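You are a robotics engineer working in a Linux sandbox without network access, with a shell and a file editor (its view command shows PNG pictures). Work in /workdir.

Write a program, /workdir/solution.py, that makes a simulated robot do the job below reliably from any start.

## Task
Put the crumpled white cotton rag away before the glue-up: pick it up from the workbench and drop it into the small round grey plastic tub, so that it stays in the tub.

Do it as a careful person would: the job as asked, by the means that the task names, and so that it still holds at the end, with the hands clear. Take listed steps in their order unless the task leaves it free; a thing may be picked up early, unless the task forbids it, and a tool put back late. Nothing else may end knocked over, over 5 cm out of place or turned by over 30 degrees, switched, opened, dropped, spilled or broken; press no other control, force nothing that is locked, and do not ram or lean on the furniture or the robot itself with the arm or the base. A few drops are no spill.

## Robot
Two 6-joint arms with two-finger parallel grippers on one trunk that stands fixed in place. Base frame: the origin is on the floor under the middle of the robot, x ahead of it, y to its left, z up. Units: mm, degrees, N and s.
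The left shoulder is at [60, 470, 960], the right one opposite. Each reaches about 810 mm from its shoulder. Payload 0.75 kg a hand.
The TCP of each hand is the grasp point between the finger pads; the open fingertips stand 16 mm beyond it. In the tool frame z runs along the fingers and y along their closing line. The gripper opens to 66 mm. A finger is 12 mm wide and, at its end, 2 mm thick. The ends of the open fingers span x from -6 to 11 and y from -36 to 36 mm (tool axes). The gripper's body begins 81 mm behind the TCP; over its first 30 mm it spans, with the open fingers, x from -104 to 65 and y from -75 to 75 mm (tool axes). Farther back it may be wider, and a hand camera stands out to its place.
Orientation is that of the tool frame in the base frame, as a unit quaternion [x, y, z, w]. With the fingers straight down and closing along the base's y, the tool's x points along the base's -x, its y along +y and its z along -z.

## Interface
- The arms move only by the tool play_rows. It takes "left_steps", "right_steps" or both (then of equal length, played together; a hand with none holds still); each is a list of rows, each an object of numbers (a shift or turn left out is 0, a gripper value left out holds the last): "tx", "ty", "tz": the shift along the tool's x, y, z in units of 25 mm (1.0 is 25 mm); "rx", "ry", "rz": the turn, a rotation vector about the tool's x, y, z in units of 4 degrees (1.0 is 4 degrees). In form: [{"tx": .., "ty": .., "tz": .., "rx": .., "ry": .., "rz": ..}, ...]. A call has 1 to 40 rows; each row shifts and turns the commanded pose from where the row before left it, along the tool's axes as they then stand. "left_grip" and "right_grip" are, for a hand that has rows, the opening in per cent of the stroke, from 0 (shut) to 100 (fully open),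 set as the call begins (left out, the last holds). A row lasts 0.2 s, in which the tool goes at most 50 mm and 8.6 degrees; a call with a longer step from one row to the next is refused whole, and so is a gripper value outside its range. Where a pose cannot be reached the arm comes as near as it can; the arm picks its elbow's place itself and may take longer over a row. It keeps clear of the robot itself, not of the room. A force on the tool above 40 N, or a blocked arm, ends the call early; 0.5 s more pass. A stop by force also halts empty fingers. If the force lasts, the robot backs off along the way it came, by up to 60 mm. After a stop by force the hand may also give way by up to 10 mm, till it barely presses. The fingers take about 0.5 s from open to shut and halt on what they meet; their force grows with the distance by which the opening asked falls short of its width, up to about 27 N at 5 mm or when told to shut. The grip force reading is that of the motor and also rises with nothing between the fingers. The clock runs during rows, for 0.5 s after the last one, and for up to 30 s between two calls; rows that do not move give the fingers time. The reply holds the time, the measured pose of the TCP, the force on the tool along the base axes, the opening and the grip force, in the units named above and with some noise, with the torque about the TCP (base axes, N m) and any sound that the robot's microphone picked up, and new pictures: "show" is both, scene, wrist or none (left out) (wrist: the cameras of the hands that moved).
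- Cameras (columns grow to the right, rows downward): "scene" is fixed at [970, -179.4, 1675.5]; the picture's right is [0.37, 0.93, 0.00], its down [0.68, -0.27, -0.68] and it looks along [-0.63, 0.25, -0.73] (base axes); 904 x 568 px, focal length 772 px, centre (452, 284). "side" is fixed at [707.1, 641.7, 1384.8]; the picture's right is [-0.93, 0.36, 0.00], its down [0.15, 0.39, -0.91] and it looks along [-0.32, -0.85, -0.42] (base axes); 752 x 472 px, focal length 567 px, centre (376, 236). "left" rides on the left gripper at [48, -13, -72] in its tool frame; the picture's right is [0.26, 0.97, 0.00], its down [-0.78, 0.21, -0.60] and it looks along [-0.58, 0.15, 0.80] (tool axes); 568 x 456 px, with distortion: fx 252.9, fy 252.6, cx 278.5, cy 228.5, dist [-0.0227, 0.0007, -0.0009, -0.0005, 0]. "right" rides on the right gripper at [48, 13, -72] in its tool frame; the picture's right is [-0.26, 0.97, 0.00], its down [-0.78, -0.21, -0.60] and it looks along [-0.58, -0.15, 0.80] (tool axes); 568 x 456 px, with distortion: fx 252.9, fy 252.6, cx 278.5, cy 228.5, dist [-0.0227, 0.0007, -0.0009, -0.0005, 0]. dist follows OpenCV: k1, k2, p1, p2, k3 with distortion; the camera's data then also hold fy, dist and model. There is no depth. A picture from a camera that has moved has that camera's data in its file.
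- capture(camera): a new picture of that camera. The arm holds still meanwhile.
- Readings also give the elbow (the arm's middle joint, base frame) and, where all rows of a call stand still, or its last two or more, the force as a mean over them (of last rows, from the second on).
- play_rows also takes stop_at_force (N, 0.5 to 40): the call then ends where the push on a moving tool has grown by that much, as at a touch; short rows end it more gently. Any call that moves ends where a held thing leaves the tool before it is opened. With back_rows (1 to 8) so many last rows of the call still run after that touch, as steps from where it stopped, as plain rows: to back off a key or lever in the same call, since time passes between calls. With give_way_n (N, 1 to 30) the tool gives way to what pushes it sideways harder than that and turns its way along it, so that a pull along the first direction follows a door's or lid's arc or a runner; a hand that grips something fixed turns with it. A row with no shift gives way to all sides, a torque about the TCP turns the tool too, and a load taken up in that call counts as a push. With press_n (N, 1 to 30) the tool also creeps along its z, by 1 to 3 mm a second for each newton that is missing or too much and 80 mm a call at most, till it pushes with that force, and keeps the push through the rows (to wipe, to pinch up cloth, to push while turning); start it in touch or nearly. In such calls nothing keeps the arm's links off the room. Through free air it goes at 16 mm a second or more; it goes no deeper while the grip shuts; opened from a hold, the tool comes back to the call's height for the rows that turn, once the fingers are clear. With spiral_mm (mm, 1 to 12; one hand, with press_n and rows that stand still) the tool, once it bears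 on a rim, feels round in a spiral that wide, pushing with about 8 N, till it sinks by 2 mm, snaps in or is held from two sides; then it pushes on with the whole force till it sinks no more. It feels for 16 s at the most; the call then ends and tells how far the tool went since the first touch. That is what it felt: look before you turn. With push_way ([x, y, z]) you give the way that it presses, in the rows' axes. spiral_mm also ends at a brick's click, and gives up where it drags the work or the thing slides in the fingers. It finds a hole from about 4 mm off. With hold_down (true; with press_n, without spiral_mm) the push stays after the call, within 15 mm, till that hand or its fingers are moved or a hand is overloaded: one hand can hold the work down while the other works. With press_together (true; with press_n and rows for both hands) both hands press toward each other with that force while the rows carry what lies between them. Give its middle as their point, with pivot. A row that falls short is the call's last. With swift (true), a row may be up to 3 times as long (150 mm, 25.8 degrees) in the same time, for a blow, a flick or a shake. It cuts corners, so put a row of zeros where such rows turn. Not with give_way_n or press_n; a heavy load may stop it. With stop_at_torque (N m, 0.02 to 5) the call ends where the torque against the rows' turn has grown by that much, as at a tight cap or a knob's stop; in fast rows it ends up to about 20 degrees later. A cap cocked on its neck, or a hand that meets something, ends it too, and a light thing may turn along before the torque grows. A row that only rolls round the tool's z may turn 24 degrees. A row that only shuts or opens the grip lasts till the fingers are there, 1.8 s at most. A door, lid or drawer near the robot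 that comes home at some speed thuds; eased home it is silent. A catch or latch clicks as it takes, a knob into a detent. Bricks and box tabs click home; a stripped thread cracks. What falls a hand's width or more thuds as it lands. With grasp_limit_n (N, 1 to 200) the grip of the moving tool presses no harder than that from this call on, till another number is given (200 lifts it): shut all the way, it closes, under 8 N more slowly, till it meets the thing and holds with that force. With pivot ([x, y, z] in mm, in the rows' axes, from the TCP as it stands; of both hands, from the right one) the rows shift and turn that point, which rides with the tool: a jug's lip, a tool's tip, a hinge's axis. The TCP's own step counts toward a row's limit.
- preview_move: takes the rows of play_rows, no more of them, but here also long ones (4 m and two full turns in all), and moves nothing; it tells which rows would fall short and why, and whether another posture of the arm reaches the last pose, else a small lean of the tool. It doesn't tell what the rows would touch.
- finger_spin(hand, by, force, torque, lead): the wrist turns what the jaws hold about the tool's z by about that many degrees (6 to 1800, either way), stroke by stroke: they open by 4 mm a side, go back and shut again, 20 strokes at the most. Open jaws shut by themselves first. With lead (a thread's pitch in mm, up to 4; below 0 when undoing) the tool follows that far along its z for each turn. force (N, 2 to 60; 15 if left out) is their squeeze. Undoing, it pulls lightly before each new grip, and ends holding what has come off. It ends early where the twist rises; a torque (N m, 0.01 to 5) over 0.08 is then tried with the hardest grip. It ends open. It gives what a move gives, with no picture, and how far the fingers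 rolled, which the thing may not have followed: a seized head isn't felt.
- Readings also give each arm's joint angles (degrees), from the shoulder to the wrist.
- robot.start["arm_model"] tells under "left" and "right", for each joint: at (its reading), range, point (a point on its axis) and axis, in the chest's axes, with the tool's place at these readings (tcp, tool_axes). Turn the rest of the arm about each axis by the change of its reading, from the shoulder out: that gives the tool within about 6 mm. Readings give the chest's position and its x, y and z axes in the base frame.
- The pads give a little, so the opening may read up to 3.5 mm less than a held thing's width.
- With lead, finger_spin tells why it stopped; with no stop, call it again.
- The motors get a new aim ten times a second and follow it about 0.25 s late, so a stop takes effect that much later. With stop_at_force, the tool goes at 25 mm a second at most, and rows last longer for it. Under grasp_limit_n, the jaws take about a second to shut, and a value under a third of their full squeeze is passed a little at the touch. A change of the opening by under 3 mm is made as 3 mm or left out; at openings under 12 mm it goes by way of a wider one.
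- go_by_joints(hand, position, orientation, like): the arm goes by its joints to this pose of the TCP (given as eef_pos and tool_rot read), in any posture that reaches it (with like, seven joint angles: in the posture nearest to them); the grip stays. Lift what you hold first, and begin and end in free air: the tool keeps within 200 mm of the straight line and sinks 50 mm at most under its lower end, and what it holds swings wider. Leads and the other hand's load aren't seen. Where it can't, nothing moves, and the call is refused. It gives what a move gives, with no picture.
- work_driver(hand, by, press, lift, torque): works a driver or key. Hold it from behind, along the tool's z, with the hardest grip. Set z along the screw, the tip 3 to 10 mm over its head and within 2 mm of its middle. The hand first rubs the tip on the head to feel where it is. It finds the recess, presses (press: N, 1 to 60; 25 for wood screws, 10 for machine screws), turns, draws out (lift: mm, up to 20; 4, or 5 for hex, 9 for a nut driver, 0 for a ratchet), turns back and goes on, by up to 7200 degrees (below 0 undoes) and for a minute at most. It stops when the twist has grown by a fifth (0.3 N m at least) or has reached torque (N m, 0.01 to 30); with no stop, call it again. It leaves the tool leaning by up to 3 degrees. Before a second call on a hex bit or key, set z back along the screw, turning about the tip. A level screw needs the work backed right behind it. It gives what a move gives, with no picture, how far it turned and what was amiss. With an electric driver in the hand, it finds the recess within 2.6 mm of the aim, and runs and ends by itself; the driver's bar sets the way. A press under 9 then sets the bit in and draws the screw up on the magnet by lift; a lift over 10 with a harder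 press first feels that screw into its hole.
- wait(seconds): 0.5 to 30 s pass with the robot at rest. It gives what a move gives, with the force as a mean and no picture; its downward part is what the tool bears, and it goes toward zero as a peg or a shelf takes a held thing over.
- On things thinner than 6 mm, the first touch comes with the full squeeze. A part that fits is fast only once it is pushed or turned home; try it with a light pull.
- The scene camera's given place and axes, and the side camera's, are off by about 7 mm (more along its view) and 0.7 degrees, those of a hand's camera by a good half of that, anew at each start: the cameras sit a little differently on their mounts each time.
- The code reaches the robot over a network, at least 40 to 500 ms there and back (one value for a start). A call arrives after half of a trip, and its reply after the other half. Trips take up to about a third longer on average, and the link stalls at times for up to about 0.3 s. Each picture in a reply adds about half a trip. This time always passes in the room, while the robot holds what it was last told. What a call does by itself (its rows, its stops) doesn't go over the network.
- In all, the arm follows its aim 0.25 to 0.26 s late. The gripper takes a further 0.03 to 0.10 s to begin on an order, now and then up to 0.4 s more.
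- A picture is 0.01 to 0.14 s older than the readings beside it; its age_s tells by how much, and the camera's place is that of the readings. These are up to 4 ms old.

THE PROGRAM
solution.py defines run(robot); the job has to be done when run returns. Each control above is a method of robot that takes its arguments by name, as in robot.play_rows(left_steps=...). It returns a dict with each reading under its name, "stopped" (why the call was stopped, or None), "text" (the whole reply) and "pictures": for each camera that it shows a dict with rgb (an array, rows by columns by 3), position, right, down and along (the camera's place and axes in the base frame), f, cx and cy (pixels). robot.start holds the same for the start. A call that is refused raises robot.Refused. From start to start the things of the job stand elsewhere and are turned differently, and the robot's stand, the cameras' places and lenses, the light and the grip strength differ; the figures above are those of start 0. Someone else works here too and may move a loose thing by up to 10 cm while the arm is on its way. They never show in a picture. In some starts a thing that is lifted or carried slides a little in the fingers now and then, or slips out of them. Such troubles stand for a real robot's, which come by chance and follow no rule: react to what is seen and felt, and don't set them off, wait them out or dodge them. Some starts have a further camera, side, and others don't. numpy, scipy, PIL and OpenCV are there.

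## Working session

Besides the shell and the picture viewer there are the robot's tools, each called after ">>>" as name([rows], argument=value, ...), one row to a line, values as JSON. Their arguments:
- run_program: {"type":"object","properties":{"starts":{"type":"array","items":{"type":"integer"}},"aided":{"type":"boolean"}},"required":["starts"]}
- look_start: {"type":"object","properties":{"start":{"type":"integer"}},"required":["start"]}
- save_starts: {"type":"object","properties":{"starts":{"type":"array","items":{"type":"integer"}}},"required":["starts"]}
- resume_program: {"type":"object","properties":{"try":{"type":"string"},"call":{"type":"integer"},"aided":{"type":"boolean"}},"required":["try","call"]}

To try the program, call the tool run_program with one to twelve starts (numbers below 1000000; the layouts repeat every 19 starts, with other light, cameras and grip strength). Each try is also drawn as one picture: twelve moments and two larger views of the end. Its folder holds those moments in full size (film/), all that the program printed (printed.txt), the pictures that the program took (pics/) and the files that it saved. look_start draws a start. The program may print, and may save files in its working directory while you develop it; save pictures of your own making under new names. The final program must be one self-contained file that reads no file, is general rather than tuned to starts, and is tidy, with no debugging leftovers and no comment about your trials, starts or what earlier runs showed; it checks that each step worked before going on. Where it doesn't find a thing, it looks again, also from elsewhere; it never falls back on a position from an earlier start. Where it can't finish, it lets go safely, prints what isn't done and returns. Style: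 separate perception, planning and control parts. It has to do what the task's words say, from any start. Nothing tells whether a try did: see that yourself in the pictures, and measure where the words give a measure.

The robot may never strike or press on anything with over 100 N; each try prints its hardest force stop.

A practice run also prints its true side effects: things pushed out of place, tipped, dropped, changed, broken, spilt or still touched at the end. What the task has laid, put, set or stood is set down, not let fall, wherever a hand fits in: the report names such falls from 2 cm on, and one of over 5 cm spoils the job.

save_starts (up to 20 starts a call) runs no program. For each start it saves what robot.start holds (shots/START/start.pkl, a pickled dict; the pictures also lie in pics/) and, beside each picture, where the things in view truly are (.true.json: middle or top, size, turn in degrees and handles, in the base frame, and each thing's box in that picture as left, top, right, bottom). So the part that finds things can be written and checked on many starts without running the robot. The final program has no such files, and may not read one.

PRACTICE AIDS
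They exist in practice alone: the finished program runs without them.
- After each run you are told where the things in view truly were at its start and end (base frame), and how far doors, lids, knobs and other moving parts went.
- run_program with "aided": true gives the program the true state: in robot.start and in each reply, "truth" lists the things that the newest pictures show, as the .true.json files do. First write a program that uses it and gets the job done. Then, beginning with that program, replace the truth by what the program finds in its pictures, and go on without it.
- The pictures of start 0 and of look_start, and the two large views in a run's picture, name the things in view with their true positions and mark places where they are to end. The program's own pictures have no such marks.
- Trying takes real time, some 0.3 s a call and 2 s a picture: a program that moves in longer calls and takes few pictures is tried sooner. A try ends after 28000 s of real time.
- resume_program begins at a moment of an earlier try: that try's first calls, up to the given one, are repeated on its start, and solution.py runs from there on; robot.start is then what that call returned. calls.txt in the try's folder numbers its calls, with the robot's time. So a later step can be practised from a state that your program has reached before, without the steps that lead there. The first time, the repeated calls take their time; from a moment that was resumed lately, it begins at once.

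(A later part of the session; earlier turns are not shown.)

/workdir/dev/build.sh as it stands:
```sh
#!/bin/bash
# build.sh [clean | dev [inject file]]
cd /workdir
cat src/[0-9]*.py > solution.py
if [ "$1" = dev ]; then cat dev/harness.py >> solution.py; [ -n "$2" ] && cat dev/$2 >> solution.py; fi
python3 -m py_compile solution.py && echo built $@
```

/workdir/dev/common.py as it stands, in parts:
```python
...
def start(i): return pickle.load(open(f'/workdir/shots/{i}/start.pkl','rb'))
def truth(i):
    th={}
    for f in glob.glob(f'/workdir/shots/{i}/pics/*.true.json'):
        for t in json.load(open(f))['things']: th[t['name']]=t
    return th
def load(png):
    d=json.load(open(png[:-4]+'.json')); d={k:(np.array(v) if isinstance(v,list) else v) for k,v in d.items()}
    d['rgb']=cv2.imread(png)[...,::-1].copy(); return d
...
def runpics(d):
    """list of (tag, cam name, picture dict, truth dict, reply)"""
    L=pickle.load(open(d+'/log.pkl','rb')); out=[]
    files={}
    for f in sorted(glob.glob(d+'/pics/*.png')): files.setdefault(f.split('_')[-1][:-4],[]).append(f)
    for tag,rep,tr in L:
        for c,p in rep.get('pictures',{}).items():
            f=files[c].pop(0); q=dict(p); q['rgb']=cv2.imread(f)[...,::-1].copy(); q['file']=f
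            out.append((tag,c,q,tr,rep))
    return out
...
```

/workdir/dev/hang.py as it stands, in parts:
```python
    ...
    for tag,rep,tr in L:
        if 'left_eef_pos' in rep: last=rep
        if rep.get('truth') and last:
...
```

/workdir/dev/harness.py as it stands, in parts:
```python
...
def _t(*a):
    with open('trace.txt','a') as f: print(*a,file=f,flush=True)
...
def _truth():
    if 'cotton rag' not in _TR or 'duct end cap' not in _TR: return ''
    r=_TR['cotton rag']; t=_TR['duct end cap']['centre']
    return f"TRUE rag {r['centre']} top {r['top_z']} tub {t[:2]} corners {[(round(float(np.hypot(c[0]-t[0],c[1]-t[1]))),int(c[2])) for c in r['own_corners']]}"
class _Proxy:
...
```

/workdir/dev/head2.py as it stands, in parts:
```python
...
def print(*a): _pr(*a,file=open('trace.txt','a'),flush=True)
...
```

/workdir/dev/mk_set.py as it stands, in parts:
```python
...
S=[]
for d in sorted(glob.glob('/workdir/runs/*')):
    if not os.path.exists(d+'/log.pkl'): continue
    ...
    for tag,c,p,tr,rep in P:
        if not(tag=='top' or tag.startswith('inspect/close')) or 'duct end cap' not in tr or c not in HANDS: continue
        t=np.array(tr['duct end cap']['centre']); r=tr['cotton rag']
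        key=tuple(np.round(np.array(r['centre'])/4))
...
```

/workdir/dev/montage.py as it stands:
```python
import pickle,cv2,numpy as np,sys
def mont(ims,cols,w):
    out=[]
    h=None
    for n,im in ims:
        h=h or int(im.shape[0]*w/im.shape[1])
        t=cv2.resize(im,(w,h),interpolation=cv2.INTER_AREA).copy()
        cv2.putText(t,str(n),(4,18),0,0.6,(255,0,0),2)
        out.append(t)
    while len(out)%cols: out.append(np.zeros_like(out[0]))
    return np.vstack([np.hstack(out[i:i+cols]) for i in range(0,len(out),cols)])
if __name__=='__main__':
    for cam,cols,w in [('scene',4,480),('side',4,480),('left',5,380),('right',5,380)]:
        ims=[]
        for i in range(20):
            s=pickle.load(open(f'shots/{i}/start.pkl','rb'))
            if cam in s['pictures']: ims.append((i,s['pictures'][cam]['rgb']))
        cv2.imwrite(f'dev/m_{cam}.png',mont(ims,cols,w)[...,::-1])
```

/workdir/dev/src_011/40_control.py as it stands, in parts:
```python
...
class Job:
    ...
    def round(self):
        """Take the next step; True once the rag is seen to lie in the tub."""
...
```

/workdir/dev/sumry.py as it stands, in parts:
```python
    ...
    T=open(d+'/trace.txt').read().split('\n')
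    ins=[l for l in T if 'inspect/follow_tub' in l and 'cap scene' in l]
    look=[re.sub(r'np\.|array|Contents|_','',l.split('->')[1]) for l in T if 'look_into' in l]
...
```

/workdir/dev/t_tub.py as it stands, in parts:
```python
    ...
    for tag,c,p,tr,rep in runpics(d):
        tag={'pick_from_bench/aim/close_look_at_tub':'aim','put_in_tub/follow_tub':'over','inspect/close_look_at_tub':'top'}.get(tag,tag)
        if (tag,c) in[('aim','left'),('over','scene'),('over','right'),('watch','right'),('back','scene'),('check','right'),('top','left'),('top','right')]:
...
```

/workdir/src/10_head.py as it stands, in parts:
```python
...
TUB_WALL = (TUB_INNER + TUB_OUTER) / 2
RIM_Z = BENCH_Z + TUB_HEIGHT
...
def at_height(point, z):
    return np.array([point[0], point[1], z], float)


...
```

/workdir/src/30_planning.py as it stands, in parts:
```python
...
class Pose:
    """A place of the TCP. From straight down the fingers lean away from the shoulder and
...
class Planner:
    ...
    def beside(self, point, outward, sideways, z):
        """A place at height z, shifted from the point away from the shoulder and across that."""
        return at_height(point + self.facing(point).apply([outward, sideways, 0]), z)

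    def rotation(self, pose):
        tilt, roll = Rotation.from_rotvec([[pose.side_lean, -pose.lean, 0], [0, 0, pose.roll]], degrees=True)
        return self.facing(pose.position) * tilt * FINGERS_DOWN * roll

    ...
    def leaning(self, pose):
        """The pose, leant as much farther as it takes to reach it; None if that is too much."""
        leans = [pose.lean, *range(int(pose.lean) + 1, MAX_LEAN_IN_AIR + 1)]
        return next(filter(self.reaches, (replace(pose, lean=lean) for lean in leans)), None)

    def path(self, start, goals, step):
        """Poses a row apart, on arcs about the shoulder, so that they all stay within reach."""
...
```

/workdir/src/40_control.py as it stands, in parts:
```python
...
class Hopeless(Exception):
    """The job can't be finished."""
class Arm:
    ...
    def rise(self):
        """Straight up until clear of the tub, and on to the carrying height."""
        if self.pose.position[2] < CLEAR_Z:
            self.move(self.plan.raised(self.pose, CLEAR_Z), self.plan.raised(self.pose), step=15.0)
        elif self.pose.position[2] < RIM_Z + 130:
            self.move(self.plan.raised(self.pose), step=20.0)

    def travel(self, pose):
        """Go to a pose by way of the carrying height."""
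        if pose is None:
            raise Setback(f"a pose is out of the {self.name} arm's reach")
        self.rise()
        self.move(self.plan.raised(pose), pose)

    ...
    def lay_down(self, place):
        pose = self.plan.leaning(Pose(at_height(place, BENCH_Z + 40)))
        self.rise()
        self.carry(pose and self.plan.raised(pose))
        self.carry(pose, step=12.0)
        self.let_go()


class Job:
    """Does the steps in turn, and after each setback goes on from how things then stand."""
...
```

```bash
cd /workdir/dev; cat > stats.py <<'E'
from common import *
from scipy.spatial.transform import Rotation as R
S=np.array([60,470,960.]); I=lambda v:np.round(v).astype(int).tolist()
Q=lambda p:R.from_euler('z',-np.arctan2(*(np.array(p)-S)[1::-1]))
rows=[]
for d in sorted(sum([glob.glob('/workdir/runs/'+p) for p in sys.argv[1:]],[])):
    L=pickle.load(open(d+'/log.pkl','rb'))
    try:
        o=next(i for i,x in enumerate(L) if x[0].endswith('put_in_tub/let_go/grip')); tub=np.array(L[o][2]['duct end cap']['centre']); rel=np.array(L[o][1]['left_eef_pos'])
        g=[i for i,x in enumerate(L[:o]) if x[0].endswith('pinch/grip')][-1]
        if 'bench' not in L[g][0]: continue
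        r0=np.array(L[g][2]['cotton rag']['centre']); p=np.array(L[g][1]['left_eef_pos'])
        lean=np.degrees(np.arccos(-R.from_quat(L[o][1]['left_tool_rot']).apply([0,0,1])[2]))
        pl=np.degrees(np.arccos(-R.from_quat(L[g][1]['left_tool_rot']).apply([0,0,1])[2]))
        h=[i for i in range(o) if L[i][0].endswith('put_in_tub/follow_tub')][-1]; hp=next(np.array(L[i][1]['left_eef_pos']) for i in range(h,0,-1) if 'left_eef_pos' in L[i][1])
        t=L[h][2]['cotton rag']; e=next(x for x in L[o:] if x[0]=='inspect/follow_tub')[2]['cotton rag']
    except (StopIteration,IndexError): continue
    rows.append((round(lean),d.split('/')[-1].replace('_start',':'),'pinch',round(pl),I(Q(r0).apply(p-r0))[:2],'hang',I(Q(hp).apply(t['centre']-hp)),'rel',I(Q(tub).apply(rel-tub))[:2],round(rel[2]),'end',I(Q(tub).apply(e['centre']-tub))[:2],e['top_z'],max(I([np.hypot(*(c-tub)[:2]) for c in e['own_corners']]))))
for r in sorted(rows): print(*r)
E
python3 stats.py '01[1235]*'
```

```text
13 011:18 pinch 40 [-12, 16] hang [11, 2, -69] rel [11, 3] 972 end [-3, 10] 973.0 80
32 012:115 pinch 56 [-10, -2] hang [-4, 7, -32] rel [10, -3] 979 end [1, 9] 951.0 51
32 013:125 pinch 32 [-15, 20] hang [18, -5, -65] rel [1, 8] 981 end [14, 0] 960.0 37
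32 013:128 pinch 44 [2, -4] hang [-9, 5, -26] rel [14, -8] 982 end [-9, 5] 954.0 52
32 015:49 pinch 20 [-6, 9] hang [12, -1, -26] rel [-3, 8] 982 end [8, 4] 959.0 39
32 015:52 pinch 8 [-24, 2] hang [24, 15, -13] rel [11, -5] 983 end [9, 0] 963.0 50
34 011:31 pinch 46 [8, -2] hang [-12, 3, -31] rel [9, -4] 980 end [-8, 3] 953.0 53
37 013:123 pinch 56 [-11, -5] hang [7, 3, -36] rel [12, -6] 979 end [4, -1] 951.0 50
38 013:126 pinch 47 [-10, -6] hang [8, 3, -30] rel [4, -8] 982 end [-2, -6] 957.0 51
38 015:50 pinch 35 [-7, -3] hang [12, 0, -25] rel [5, -1] 980 end [8, 0] 954.0 51
46 012:116 pinch 47 [-15, 1] hang [18, -1, -19] rel [1, -3] 982 end [8, -6] 955.0 52
46 013:129 pinch 41 [-6, -5] hang [10, 3, -24] rel [3, -3] 980 end [-2, 3] 949.0 50
48 013:121 pinch 37 [-13, 12] hang [13, 1, -33] rel [6, 1] 982 end [6, 4] 972.0 50
48 013:122 pinch 47 [-10, 0] hang [8, 2, -21] rel [0, -2] 983 end [0, 9] 943.0 51
49 011:0 pinch 36 [-20, 0] hang [26, -5, -19] rel [-1, 10] 985 end [6, 0] 947.0 52
50 015:40 pinch 37 [-11, 0] hang [17, -1, -16] rel [10, -3] 988 end [11, -2] 964.0 51
50 015:46 pinch 47 [-10, -1] hang [8, 1, -25] rel [5, -5] 986 end [11, -5] 966.0 49
53 012:117 pinch 47 [-14, -2] hang [20, -4, -32] rel [3, 1] 990 end [12, -6] 960.0 49
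55 012:114 pinch 40 [-21, 2] hang [25, -7, -14] rel [-4, 8] 991 end [3, 3] 950.0 48
55 012:118 pinch 47 [-11, -3] hang [12, 0, -33] rel [1, -5] 990 end [6, -6] 958.0 48
55 013:130 pinch 58 [4, -7] hang [-5, 7, -44] rel [12, -12] 991 end [5, -7] 948.0 52
56 015:42 pinch 47 [-11, -1] hang [13, 3, -24] rel [4, -4] 988 end [7, -3] 968.0 52
60 012:119 pinch 56 [-4, -4] hang [2, 5, -26] rel [12, -5] 995 end [2, 10] 952.0 50
61 013:127 pinch 53 [-13, 3] hang [14, 0, -14] rel [5, 2] 996 end [17, 9] 972.0 52
61 013:131 pinch 41 [15, 4] hang [0, 6, -41] rel [17, -4] 994 end [6, -1] 972.0 83
65 013:120 pinch 53 [-9, -6] hang [7, 7, -26] rel [7, -6] 999 end [4, 7] 959.0 49
67 011:6 pinch 51 [-3, -9] hang [6, 9, -26] rel [17, -4] 1002 end [10, 6] 957.0 52
69 015:44 pinch 56 [-13, 6] hang [21, 4, -31] rel [15, 3] 1011 end [34, 5] 995.0 56
```

```bash
cd /workdir/dev; grep -E "find_rags" ../runs/015_start41/trace.txt | cut -c1-200 | awk '!s[$0]++' | head -30; grep -h -A1 "search_rag" ../runs/015_start{40,49,50,52}/trace.txt >/dev/null; grep -h "find_rags" ../runs/015_start{40,49,50,52}/trace.txt | cut -c1-170
```

```text
       find_rags scene -> ['[691. 120. 915.] area 6664 score 1.00', '[ 610. -298.  915.] area 5268 score 0.48']
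       find_rags left -> ['[667. 125. 915.] area 9616 score 1.00', '[726. -47. 915.] area 7796 score 0.26']
       find_rags scene -> ['[ 613. -295.  915.] area 5616 score 0.56']
       find_rags side -> []
       find_rags left -> []
       find_rags right -> []
       find_rags left -> ['[ 817. -473.  915.] area 14616 score 0.28']
       find_rags scene -> ['[ 614. -294.  915.] area 5372 score 0.51']
       find_rags scene -> ['[ 611. -299.  915.] area 4740 score 0.39']
       find_rags left -> ['[ 813. -489.  915.] area 11520 score 0.33']
       find_rags scene -> ['[ 609. -298.  915.] area 5248 score 0.47']
       find_rags scene -> ['[ 611. -298.  915.] area 4836 score 0.41']
       find_rags left -> ['[ 813. -488.  915.] area 11568 score 0.45']
       find_rags scene -> ['[ 609. -300.  915.] area 5164 score 0.46']
       find_rags scene -> ['[ 609. -300.  915.] area 4996 score 0.44']
       find_rags left -> ['[ 805. -496.  915.] area 9684 score 0.37']
       find_rags right -> ['[ 889. -291.  915.] area 3036 score 0.26']
       find_rags scene -> ['[ 613. -294.  915.] area 5784 score 0.58']
       find_rags scene -> ['[ 610. -299.  915.] area 5184 score 0.48']
       find_rags left -> ['[ 809. -490.  915.] area 11272 score 0.48']
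       find_rags right -> ['[ 888. -291.  915.] area 3572 score 0.30']
       find_rags scene -> ['[ 611. -298.  915.] area 4892 score 0.43']
       find_rags scene -> ['[ 611. -299.  915.] area 4776 score 0.40']
       find_rags left -> ['[ 808. -493.  915.] area 10620 score 0.40']
       find_rags right -> ['[ 888. -293.  915.] area 3400 score 0.30']
       find_rags scene -> ['[ 615. -293.  915.] area 5420 score 0.51']
       find_rags right -> ['[1055. -291.  915.] area 12068 score 0.74', '[ 971. -221.  915.] area 6916 score 0.44']
       find_rags right -> ['[1063. -305.  915.] area 7052 score 0.93', '[ 928. -234.  915.] area 3440 score 0.26']
       find_rags right -> ['[1056. -291.  915.] area 11952 score 0.76', '[ 968. -221.  915.] area 6048 score 0.36']
       find_rags right -> ['[1065. -307.  915.] area 4720 score 0.79']
       find_rags scene -> ['[668. 120. 915.] area 5596 score 0.93']
       find_rags left -> ['[671. 120. 915.] area 10304 score 1.00']
       find_rags scene -> ['[598.  42. 915.] area 9696 score 1.00']
       find_rags left -> ['[585.  42. 915.] area 10764 score 1.00']
       find_rags scene -> ['[692. 217. 915.] area 10432 score 1.00']
       find_rags left -> ['[672. 231. 915.] area 9840 score 0.94']
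       find_rags scene -> ['[558.  69. 915.] area 5232 score 0.78']
       find_rags left -> ['[519.  77. 915.] area 6192 score 0.94']
       find_rags scene -> ['[671. 118. 915.] area 10040 score 1.00']
       find_rags left -> ['[679. 119. 915.] area 11188 score 1.00']
       find_rags scene -> ['[584.  72. 915.] area 10700 score 1.00']
       find_rags left -> ['[596.  73. 915.] area 11416 score 1.00']
       find_rags scene -> ['[669. 154. 915.] area 9516 score 1.00']
       find_rags left -> ['[679. 166. 915.] area 11332 score 0.75']
       find_rags scene -> []
       find_rags side -> []
       find_rags left -> ['[444.  40. 915.] area 7532 score 0.73', '[ 751. -327.  915.] area 4536 score 0.28', '[ 687. -534.  915.] area 11440 score 0.25']
       find_rags left -> ['[423.  36. 915.] area 6996 score 0.55']
```

```bash
cd /workdir; cat > dev/inj_slip.py <<'E'
def _inject(robot,rng):
    def show(tag,r): _t('XX',tag,r['time'],np.round(r['left_eef_pos']),np.round(r['right_eef_pos']),r['left_width'],r['left_grip_force'],r['stopped'],[l for l in r['text'].split('\n') if l and not l.startswith(('left_','right_','chest','time','left j','right j'))])
    def p(self,arm):
        R=arm.robot._r; arm.rise()
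        show('limit',R.play_rows(left_steps=[{}]*3,left_grip=0,grasp_limit_n=1))
        for k in range(3):
            r=R.play_rows(left_steps=[{'tz':-4},{},{'tz':4},{}]*5,swift=True); show('shake',r)
            if r['stopped']: break
        show('still',R.play_rows(left_steps=[{}]*3))
        if r['stopped']: raise SystemExit
        # hook the hanging rag on the tub wall? first lay it down, then take the wall feebly
        arm.lay_down(self.picked_at)
        pose=arm.plan.leaning(Pose(arm.plan.beside(self.tub,0,TUB_WALL,RIM_Z-8),10))
        arm.travel(pose)
        show('shut',R.play_rows(left_steps=[{}]*8,left_grip=0,grasp_limit_n=1))
        up=arm.plan.rotation(pose).inv().apply([0,0,0.3])
        r=R.play_rows(left_steps=[dict(tx=up[0],ty=up[1],tz=up[2])]*16); show('lift',r)
        show('still',R.play_rows(left_steps=[{}]*3)); show('still',R.play_rows(left_steps=[{}]*3))
        raise Hopeless('x')
    Job.put_in_tub=p
    Job.withdraw=lambda self:None
E
sed -i 's/if r\[.stopped.\]: raise SystemExit/if r["stopped"]: raise Hopeless("x")/' dev/inj_slip.py; dev/build.sh dev inj_slip.py
```

```text
built dev inj_slip.py
```

>>> run_program(starts=[56,52], aided=true)

```text
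start 56: the program ran to its end; ended at 74 s after 33 calls; force stops 0; side effects: spare cap was pushed out of place; spare cap is still touched; picture: runs/016_start56/film.png
truly, at the start (base frame, mm): cotton rag middle [684.0, 117.0, 910.0], its own corners [[767.0, 98.0, 901.0], [660.0, 55.0, 901.0], [625.0, 62.0, 903.0], [651.0, 153.0, 901.0]], 44% lying open; duct end cap middle [487.0, 39.0, 933.0], turned 38.0 degrees; tape measure middle [600.0, -300.0, 933.0], turned -140.0 degrees
truly, at the end (base frame, mm): cotton rag middle [698.0, 134.0, 908.0], its own corners [[730.0, 90.0, 901.0], [665.0, 84.0, 902.0], [628.0, 99.0, 904.0], [668.0, 170.0, 910.0]], 40% lying open; duct end cap middle [493.0, 40.0, 1006.0], turned 43.0 degrees; tape measure middle [600.0, -300.0, 933.0], turned -140.0 degrees; pencil middle [780.0, -155.0, 904.0], turned -176.0 degrees; sanding block middle [710.0, -250.0, 915.0], turned -175.0 degrees
Not done: the rag is not known to be in the tub, as x.

start 52: the program ran to its end; ended at 75 s after 33 calls; force stops 0; side effects: spare cap was pushed out of place; spare cap is still touched; picture: runs/016_start52/film.png
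truly, at the start (base frame, mm): cotton rag middle [684.0, 167.0, 910.0], its own corners [[767.0, 148.0, 901.0], [660.0, 106.0, 901.0], [625.0, 113.0, 903.0], [651.0, 203.0, 901.0]], 44% lying open; duct end cap middle [397.0, -52.0, 933.0], turned -160.0 degrees; glue brush middle [600.0, -570.0, 993.0], turned 179.0 degrees; beech tenon middle [588.0, -456.0, 906.0], turned -46.0 degrees; beech tenon middle [588.0, -496.0, 906.0], turned 12.0 degrees; beech tenon middle [588.0, -423.0, 906.0], turned 93.0 degrees; beech tenon middle [588.0, -529.0, 906.0], turned -27.0 degrees; brush tin middle [600.0, -590.0, 945.0], turned -180.0 degrees; tape measure middle [600.0, -250.0, 933.0], turned -140.0 degrees
truly, at the end (base frame, mm): cotton rag middle [696.0, 174.0, 917.0], its own corners [[737.0, 150.0, 901.0], [701.0, 147.0, 902.0], [671.0, 154.0, 905.0], [658.0, 208.0, 925.0]], 25% lying open; duct end cap middle [397.0, -52.0, 1010.0], turned -157.0 degrees; tape measure middle [600.0, -250.0, 933.0], turned -140.0 degrees; sanding block middle [710.0, -200.0, 915.0], turned -175.0 degrees; pencil middle [780.0, -105.0, 904.0], turned -176.0 degrees
Not done: the rag is not known to be in the tub, as x.
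```

```bash
cd /workdir; grep -h XX runs/016_*/trace.txt | cut -c1-600
```

```text
XX limit 30.2 [ 685.  164. 1125.] [ 250. -228. 1129.] 4.8 3.8 None []
XX shake 35.3 [ 680.  171. 1145.] [ 251. -228. 1129.] 4.8 3.3 None []
XX shake 40.4 [ 678.  167. 1149.] [ 251. -228. 1129.] 4.9 3.7 None []
XX shake 46.2 [ 676.  162. 1146.] [ 251. -228. 1129.] 5.3 3.6 None []
XX still 47.4 [ 676.  162. 1146.] [ 251. -228. 1129.] 5.3 3.2 None []
XX shut 69.2 [440. -30. 960.] [ 251. -228. 1128.] 2.7 4.1 None []
XX lift 72.2 [ 438.  -28. 1040.] [ 251. -228. 1128.] 3.6 4.2 None ['left hand out of reach, approached as far as the arm can: row 12 (row 12: the arm is stretched; short by 9.0 mm and 0.0 degrees)']
XX still 73.3 [ 438.  -28. 1040.] [ 251. -228. 1128.] 3.6 3.8 None []
XX still 74.5 [ 438.  -28. 1039.] [ 251. -228. 1128.] 3.6 3.9 None []
XX limit 29.8 [ 667.  131. 1122.] [ 358. -123. 1124.] 4.8 2.5 None []
XX shake 35.3 [ 663.  134. 1153.] [ 358. -124. 1124.] 4.8 3.0 None []
XX shake 40.7 [ 665.  134. 1149.] [ 358. -124. 1125.] 4.8 2.6 None []
XX shake 46.1 [ 660.  135. 1151.] [ 358. -124. 1126.] 4.8 2.6 None []
XX still 47.4 [ 660.  135. 1152.] [ 358. -124. 1126.] 4.8 2.9 None []
XX shut 68.4 [529.  79. 960.] [ 357. -125. 1127.] 4.0 2.7 None []
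XX lift 71.7 [ 528.   81. 1044.] [ 357. -125. 1127.] 5.5 2.7 None ['left hand out of reach, approached as far as the arm can: row 13 (row 13: the arm is stretched; short by 8.0 mm and 0.0 degrees)']
XX still 72.9 [ 528.   81. 1044.] [ 357. -125. 1128.] 5.5 3.1 None []
XX still 74.2 [ 528.   81. 1044.] [ 357. -125. 1128.] 5.5 2.6 None []
```

```bash
cd /workdir; python3 -c "
import sys; sys.path.insert(0,'dev')
from common import *
print(truth(56)['tape measure'])"
cat > dev/inj_slip.py <<'E'
def _inject(robot,rng):
    def show(tag,r): _t('XX',tag,r['time'],np.round(r['left_eef_pos']),np.round(r['right_eef_pos']),r['right_width'],r['right_grip_force'],r['stopped'],[l for l in r['text'].split('\n') if l and not l.startswith(('left_','right_','chest','time','left j','right j'))])
    def p(self):
        arm=self.arms[1]; R=arm.robot._r; t=[t for t in robot.start['truth'] if t['name']=='tape measure'][0]
        c=np.array(t['centre']); want=np.array([np.cos(np.radians(-140+90)),np.sin(np.radians(-140+90)),0])
        pose=max((arm.plan.leaning(Pose(at_height(c,950),10,0,r)) for r in range(-90,91,5)),key=lambda p:abs(arm.plan.rotation(p).apply([0,1,0])@want))
        arm.travel(pose)
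        show('shut',R.play_rows(right_steps=[{}]*10,right_grip=0,grasp_limit_n=1))
        up=arm.plan.rotation(pose).inv().apply([-0.1,0,0.3])
        r=R.play_rows(right_steps=[dict(tx=up[0],ty=up[1],tz=up[2])]*12); show('lift',r)
        if not r['stopped']:
            r=R.play_rows(right_steps=[{'tz':-3},{},{'tz':3},{}]*4,swift=True); show('shake',r)
        show('still',R.play_rows(right_steps=[{}]*3)); show('still',R.play_rows(right_steps=[{}]*3))
        raise Hopeless('x')
    Job.work=p
    Job.withdraw=lambda self:None
E
dev/build.sh dev inj_slip.py
```

```text
{'name': 'tape measure', 'centre': [600.0, -300.0, 933.0], 'size': [72.0, 32.0, 67.0], 'yaw': -140.0, 'tilt': 1, 'foot_top_z': [900.0, 967.0]}
built dev inj_slip.py
```

>>> run_program(starts=[56], aided=true)

```text
start 56: the program ran to its end; ended at 17 s after 5 calls; force stops 0; side effects: none; picture: runs/017_start56/film.png
truly, at the start (base frame, mm): cotton rag middle [684.0, 117.0, 910.0], its own corners [[767.0, 98.0, 901.0], [660.0, 55.0, 901.0], [625.0, 62.0, 903.0], [651.0, 153.0, 901.0]], 44% lying open; duct end cap middle [487.0, 39.0, 933.0], turned 38.0 degrees; tape measure middle [600.0, -300.0, 933.0], turned -140.0 degrees
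truly, at the end (base frame, mm): cotton rag middle [684.0, 117.0, 910.0], its own corners [[767.0, 98.0, 901.0], [660.0, 55.0, 901.0], [625.0, 62.0, 903.0], [651.0, 153.0, 901.0]], 44% lying open; duct end cap middle [487.0, 39.0, 933.0], turned 38.0 degrees; tape measure middle [584.0, -300.0, 933.0], turned -144.0 degrees; sanding block middle [710.0, -250.0, 915.0], turned -175.0 degrees; beech tenon middle [587.0, -474.0, 906.0], turned 93.0 degrees; beech tenon middle [587.0, -506.0, 906.0], turned -46.0 degrees; rubber mallet middle [980.0, -255.0, 929.0], turned -177.0 degrees; mortised walnut board middle [880.0, -415.0, 923.0], turned -90.0 degrees
Not done: the rag is not known to be in the tub, as x.
```

```bash
cd /workdir; grep -h XX runs/017_*/trace.txt | cut -c1-600
```

```text
XX shut 11.3 [ 262.  124. 1152.] [ 598. -300.  949.] 33.4 1.1 None []
XX lift 14.7 [ 262.  124. 1152.] [ 574. -301. 1009.] 15.8 0.0 stopped in row 11 (right hand): the held thing left the tool; the commanded pose is now the measured one ['stopped in row 11 (right hand): the held thing left the tool; the commanded pose is now the measured one']
XX still 16.0 [ 262.  124. 1152.] [ 574. -302. 1009.] 0.0 16.4 None []
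XX still 17.2 [ 262.  124. 1152.] [ 574. -302. 1008.] 0.0 16.8 None []
```

```bash
cd /workdir; grep -E "^r " runs/015_start44/trace.txt | cut -c1-150; grep -E "^r " runs/013_start120/trace.txt | cut -c1-150; cd dev; python3 - <<'E'
from common import *
S={'left':np.array([60,470.]),'right':np.array([60,-470.])}
res=[]
for d in sorted(glob.glob('/workdir/runs/01[2345]*')):
    if d[-2:] in('45','51'): continue
    L=pickle.load(open(d+'/log.pkl','rb')); m=(1e9,)
    for tag,rep,tr in L:
        if 'left_eef_pos' not in rep or 'right_eef_pos' not in rep: continue
        a,b=(np.linspace(S[h],np.array(rep[h+'_eef_pos'][:2]),30) for h in S)
        m=min(m,(round(np.linalg.norm(a[:,None]-b[None],axis=-1).min()),tag[-25:]))
    res.append(m)
print(sorted(res)[:25])
print(sorted(round(np.linalg.norm(np.subtract(s['left_eef_pos'],s['right_eef_pos'])[:2])) for s in map(start,range(100)))[:12])
E
```

```text
r 11 pick_from_bench/aim/close_look_at_tub/stand_by t 4.0 cmd [ 414. -199. 1130.] err [-2. -2.  1.] ang [2, 0, 0] st 574 F [-14. -10. -10.] w 66.0  
r 26 inspect/close_look_at_tub t 33.0 cmd [ 508. -126. 1130.] err [-1. -3. 10.] ang [32, 0, 165] st 571 F [4. 2. 8.] w 66.0  
r 25 stand_by t 39.0 cmd [ 396. -202. 1130.] err [ 5.  2. -8.] ang [0, 0, 0] st 567 F [18. 13.  9.] w 66.0  
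r 27 inspect/close_look_at_tub t 84.7 cmd [ 508. -126. 1130.] err [-2. -1.  9.] ang [32, 0, 165] st 571 F [4. 3. 8.] w 66.0  
r 20 withdraw t 92.8 cmd [ 258. -132. 1151.] err [ 3.  4. -6.] ang [-1, 0, 60] st 555 F [12. 19. 13.] w 66.0  
r 9 pick_from_bench/aim/close_look_at_tub/stand_by t 3.2 cmd [ 402. -215. 1130.] err [-4. -1.  1.] ang [0, 0, 0] st 564 F [-16. -11. -12.] w 65.9  
r 26 inspect/close_look_at_tub t 57.7 cmd [ 499. -126. 1130.] err [-0. -2.  7.] ang [31, 0, 165] st 569 F [ 5.  5. 10.] w 65.9  
r 20 withdraw t 65.6 cmd [ 312. -168. 1152.] err [ 5.  4. -8.] ang [-1, 0, 50] st 556 F [14. 15. 11.] w 65.9  
[(181, 'start'), (185, 'pick_from_rim/pinch'), (188, 'start'), (192, 'start'), (196, 'p/put_in_tub/let_go/grip'), (203, 'withdraw'), (210, 'put_in_tub'), (210, 'put_in_tub'), (210, 'start'), (210, 'withdraw'), (211, 'put_in_tub'), (212, 'put_in_tub'), (215, 'p/put_in_tub'), (215, 'put_in_tub/let_go/grip'), (216, 'put_in_tub'), (217, 'withdraw'), (218, 'p/put_in_tub/let_go/grip'), (219, 'withdraw'), (221, 'p/put_in_tub'), (221, 'withdraw'), (224, 'put_in_tub/let_go/grip'), (225, 'p/put_in_tub'), (225, 'p/put_in_tub'), (226, 'start'), (226, 'withdraw')]
[175, 183, 186, 195, 196, 198, 199, 200, 206, 207, 209, 210]
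```

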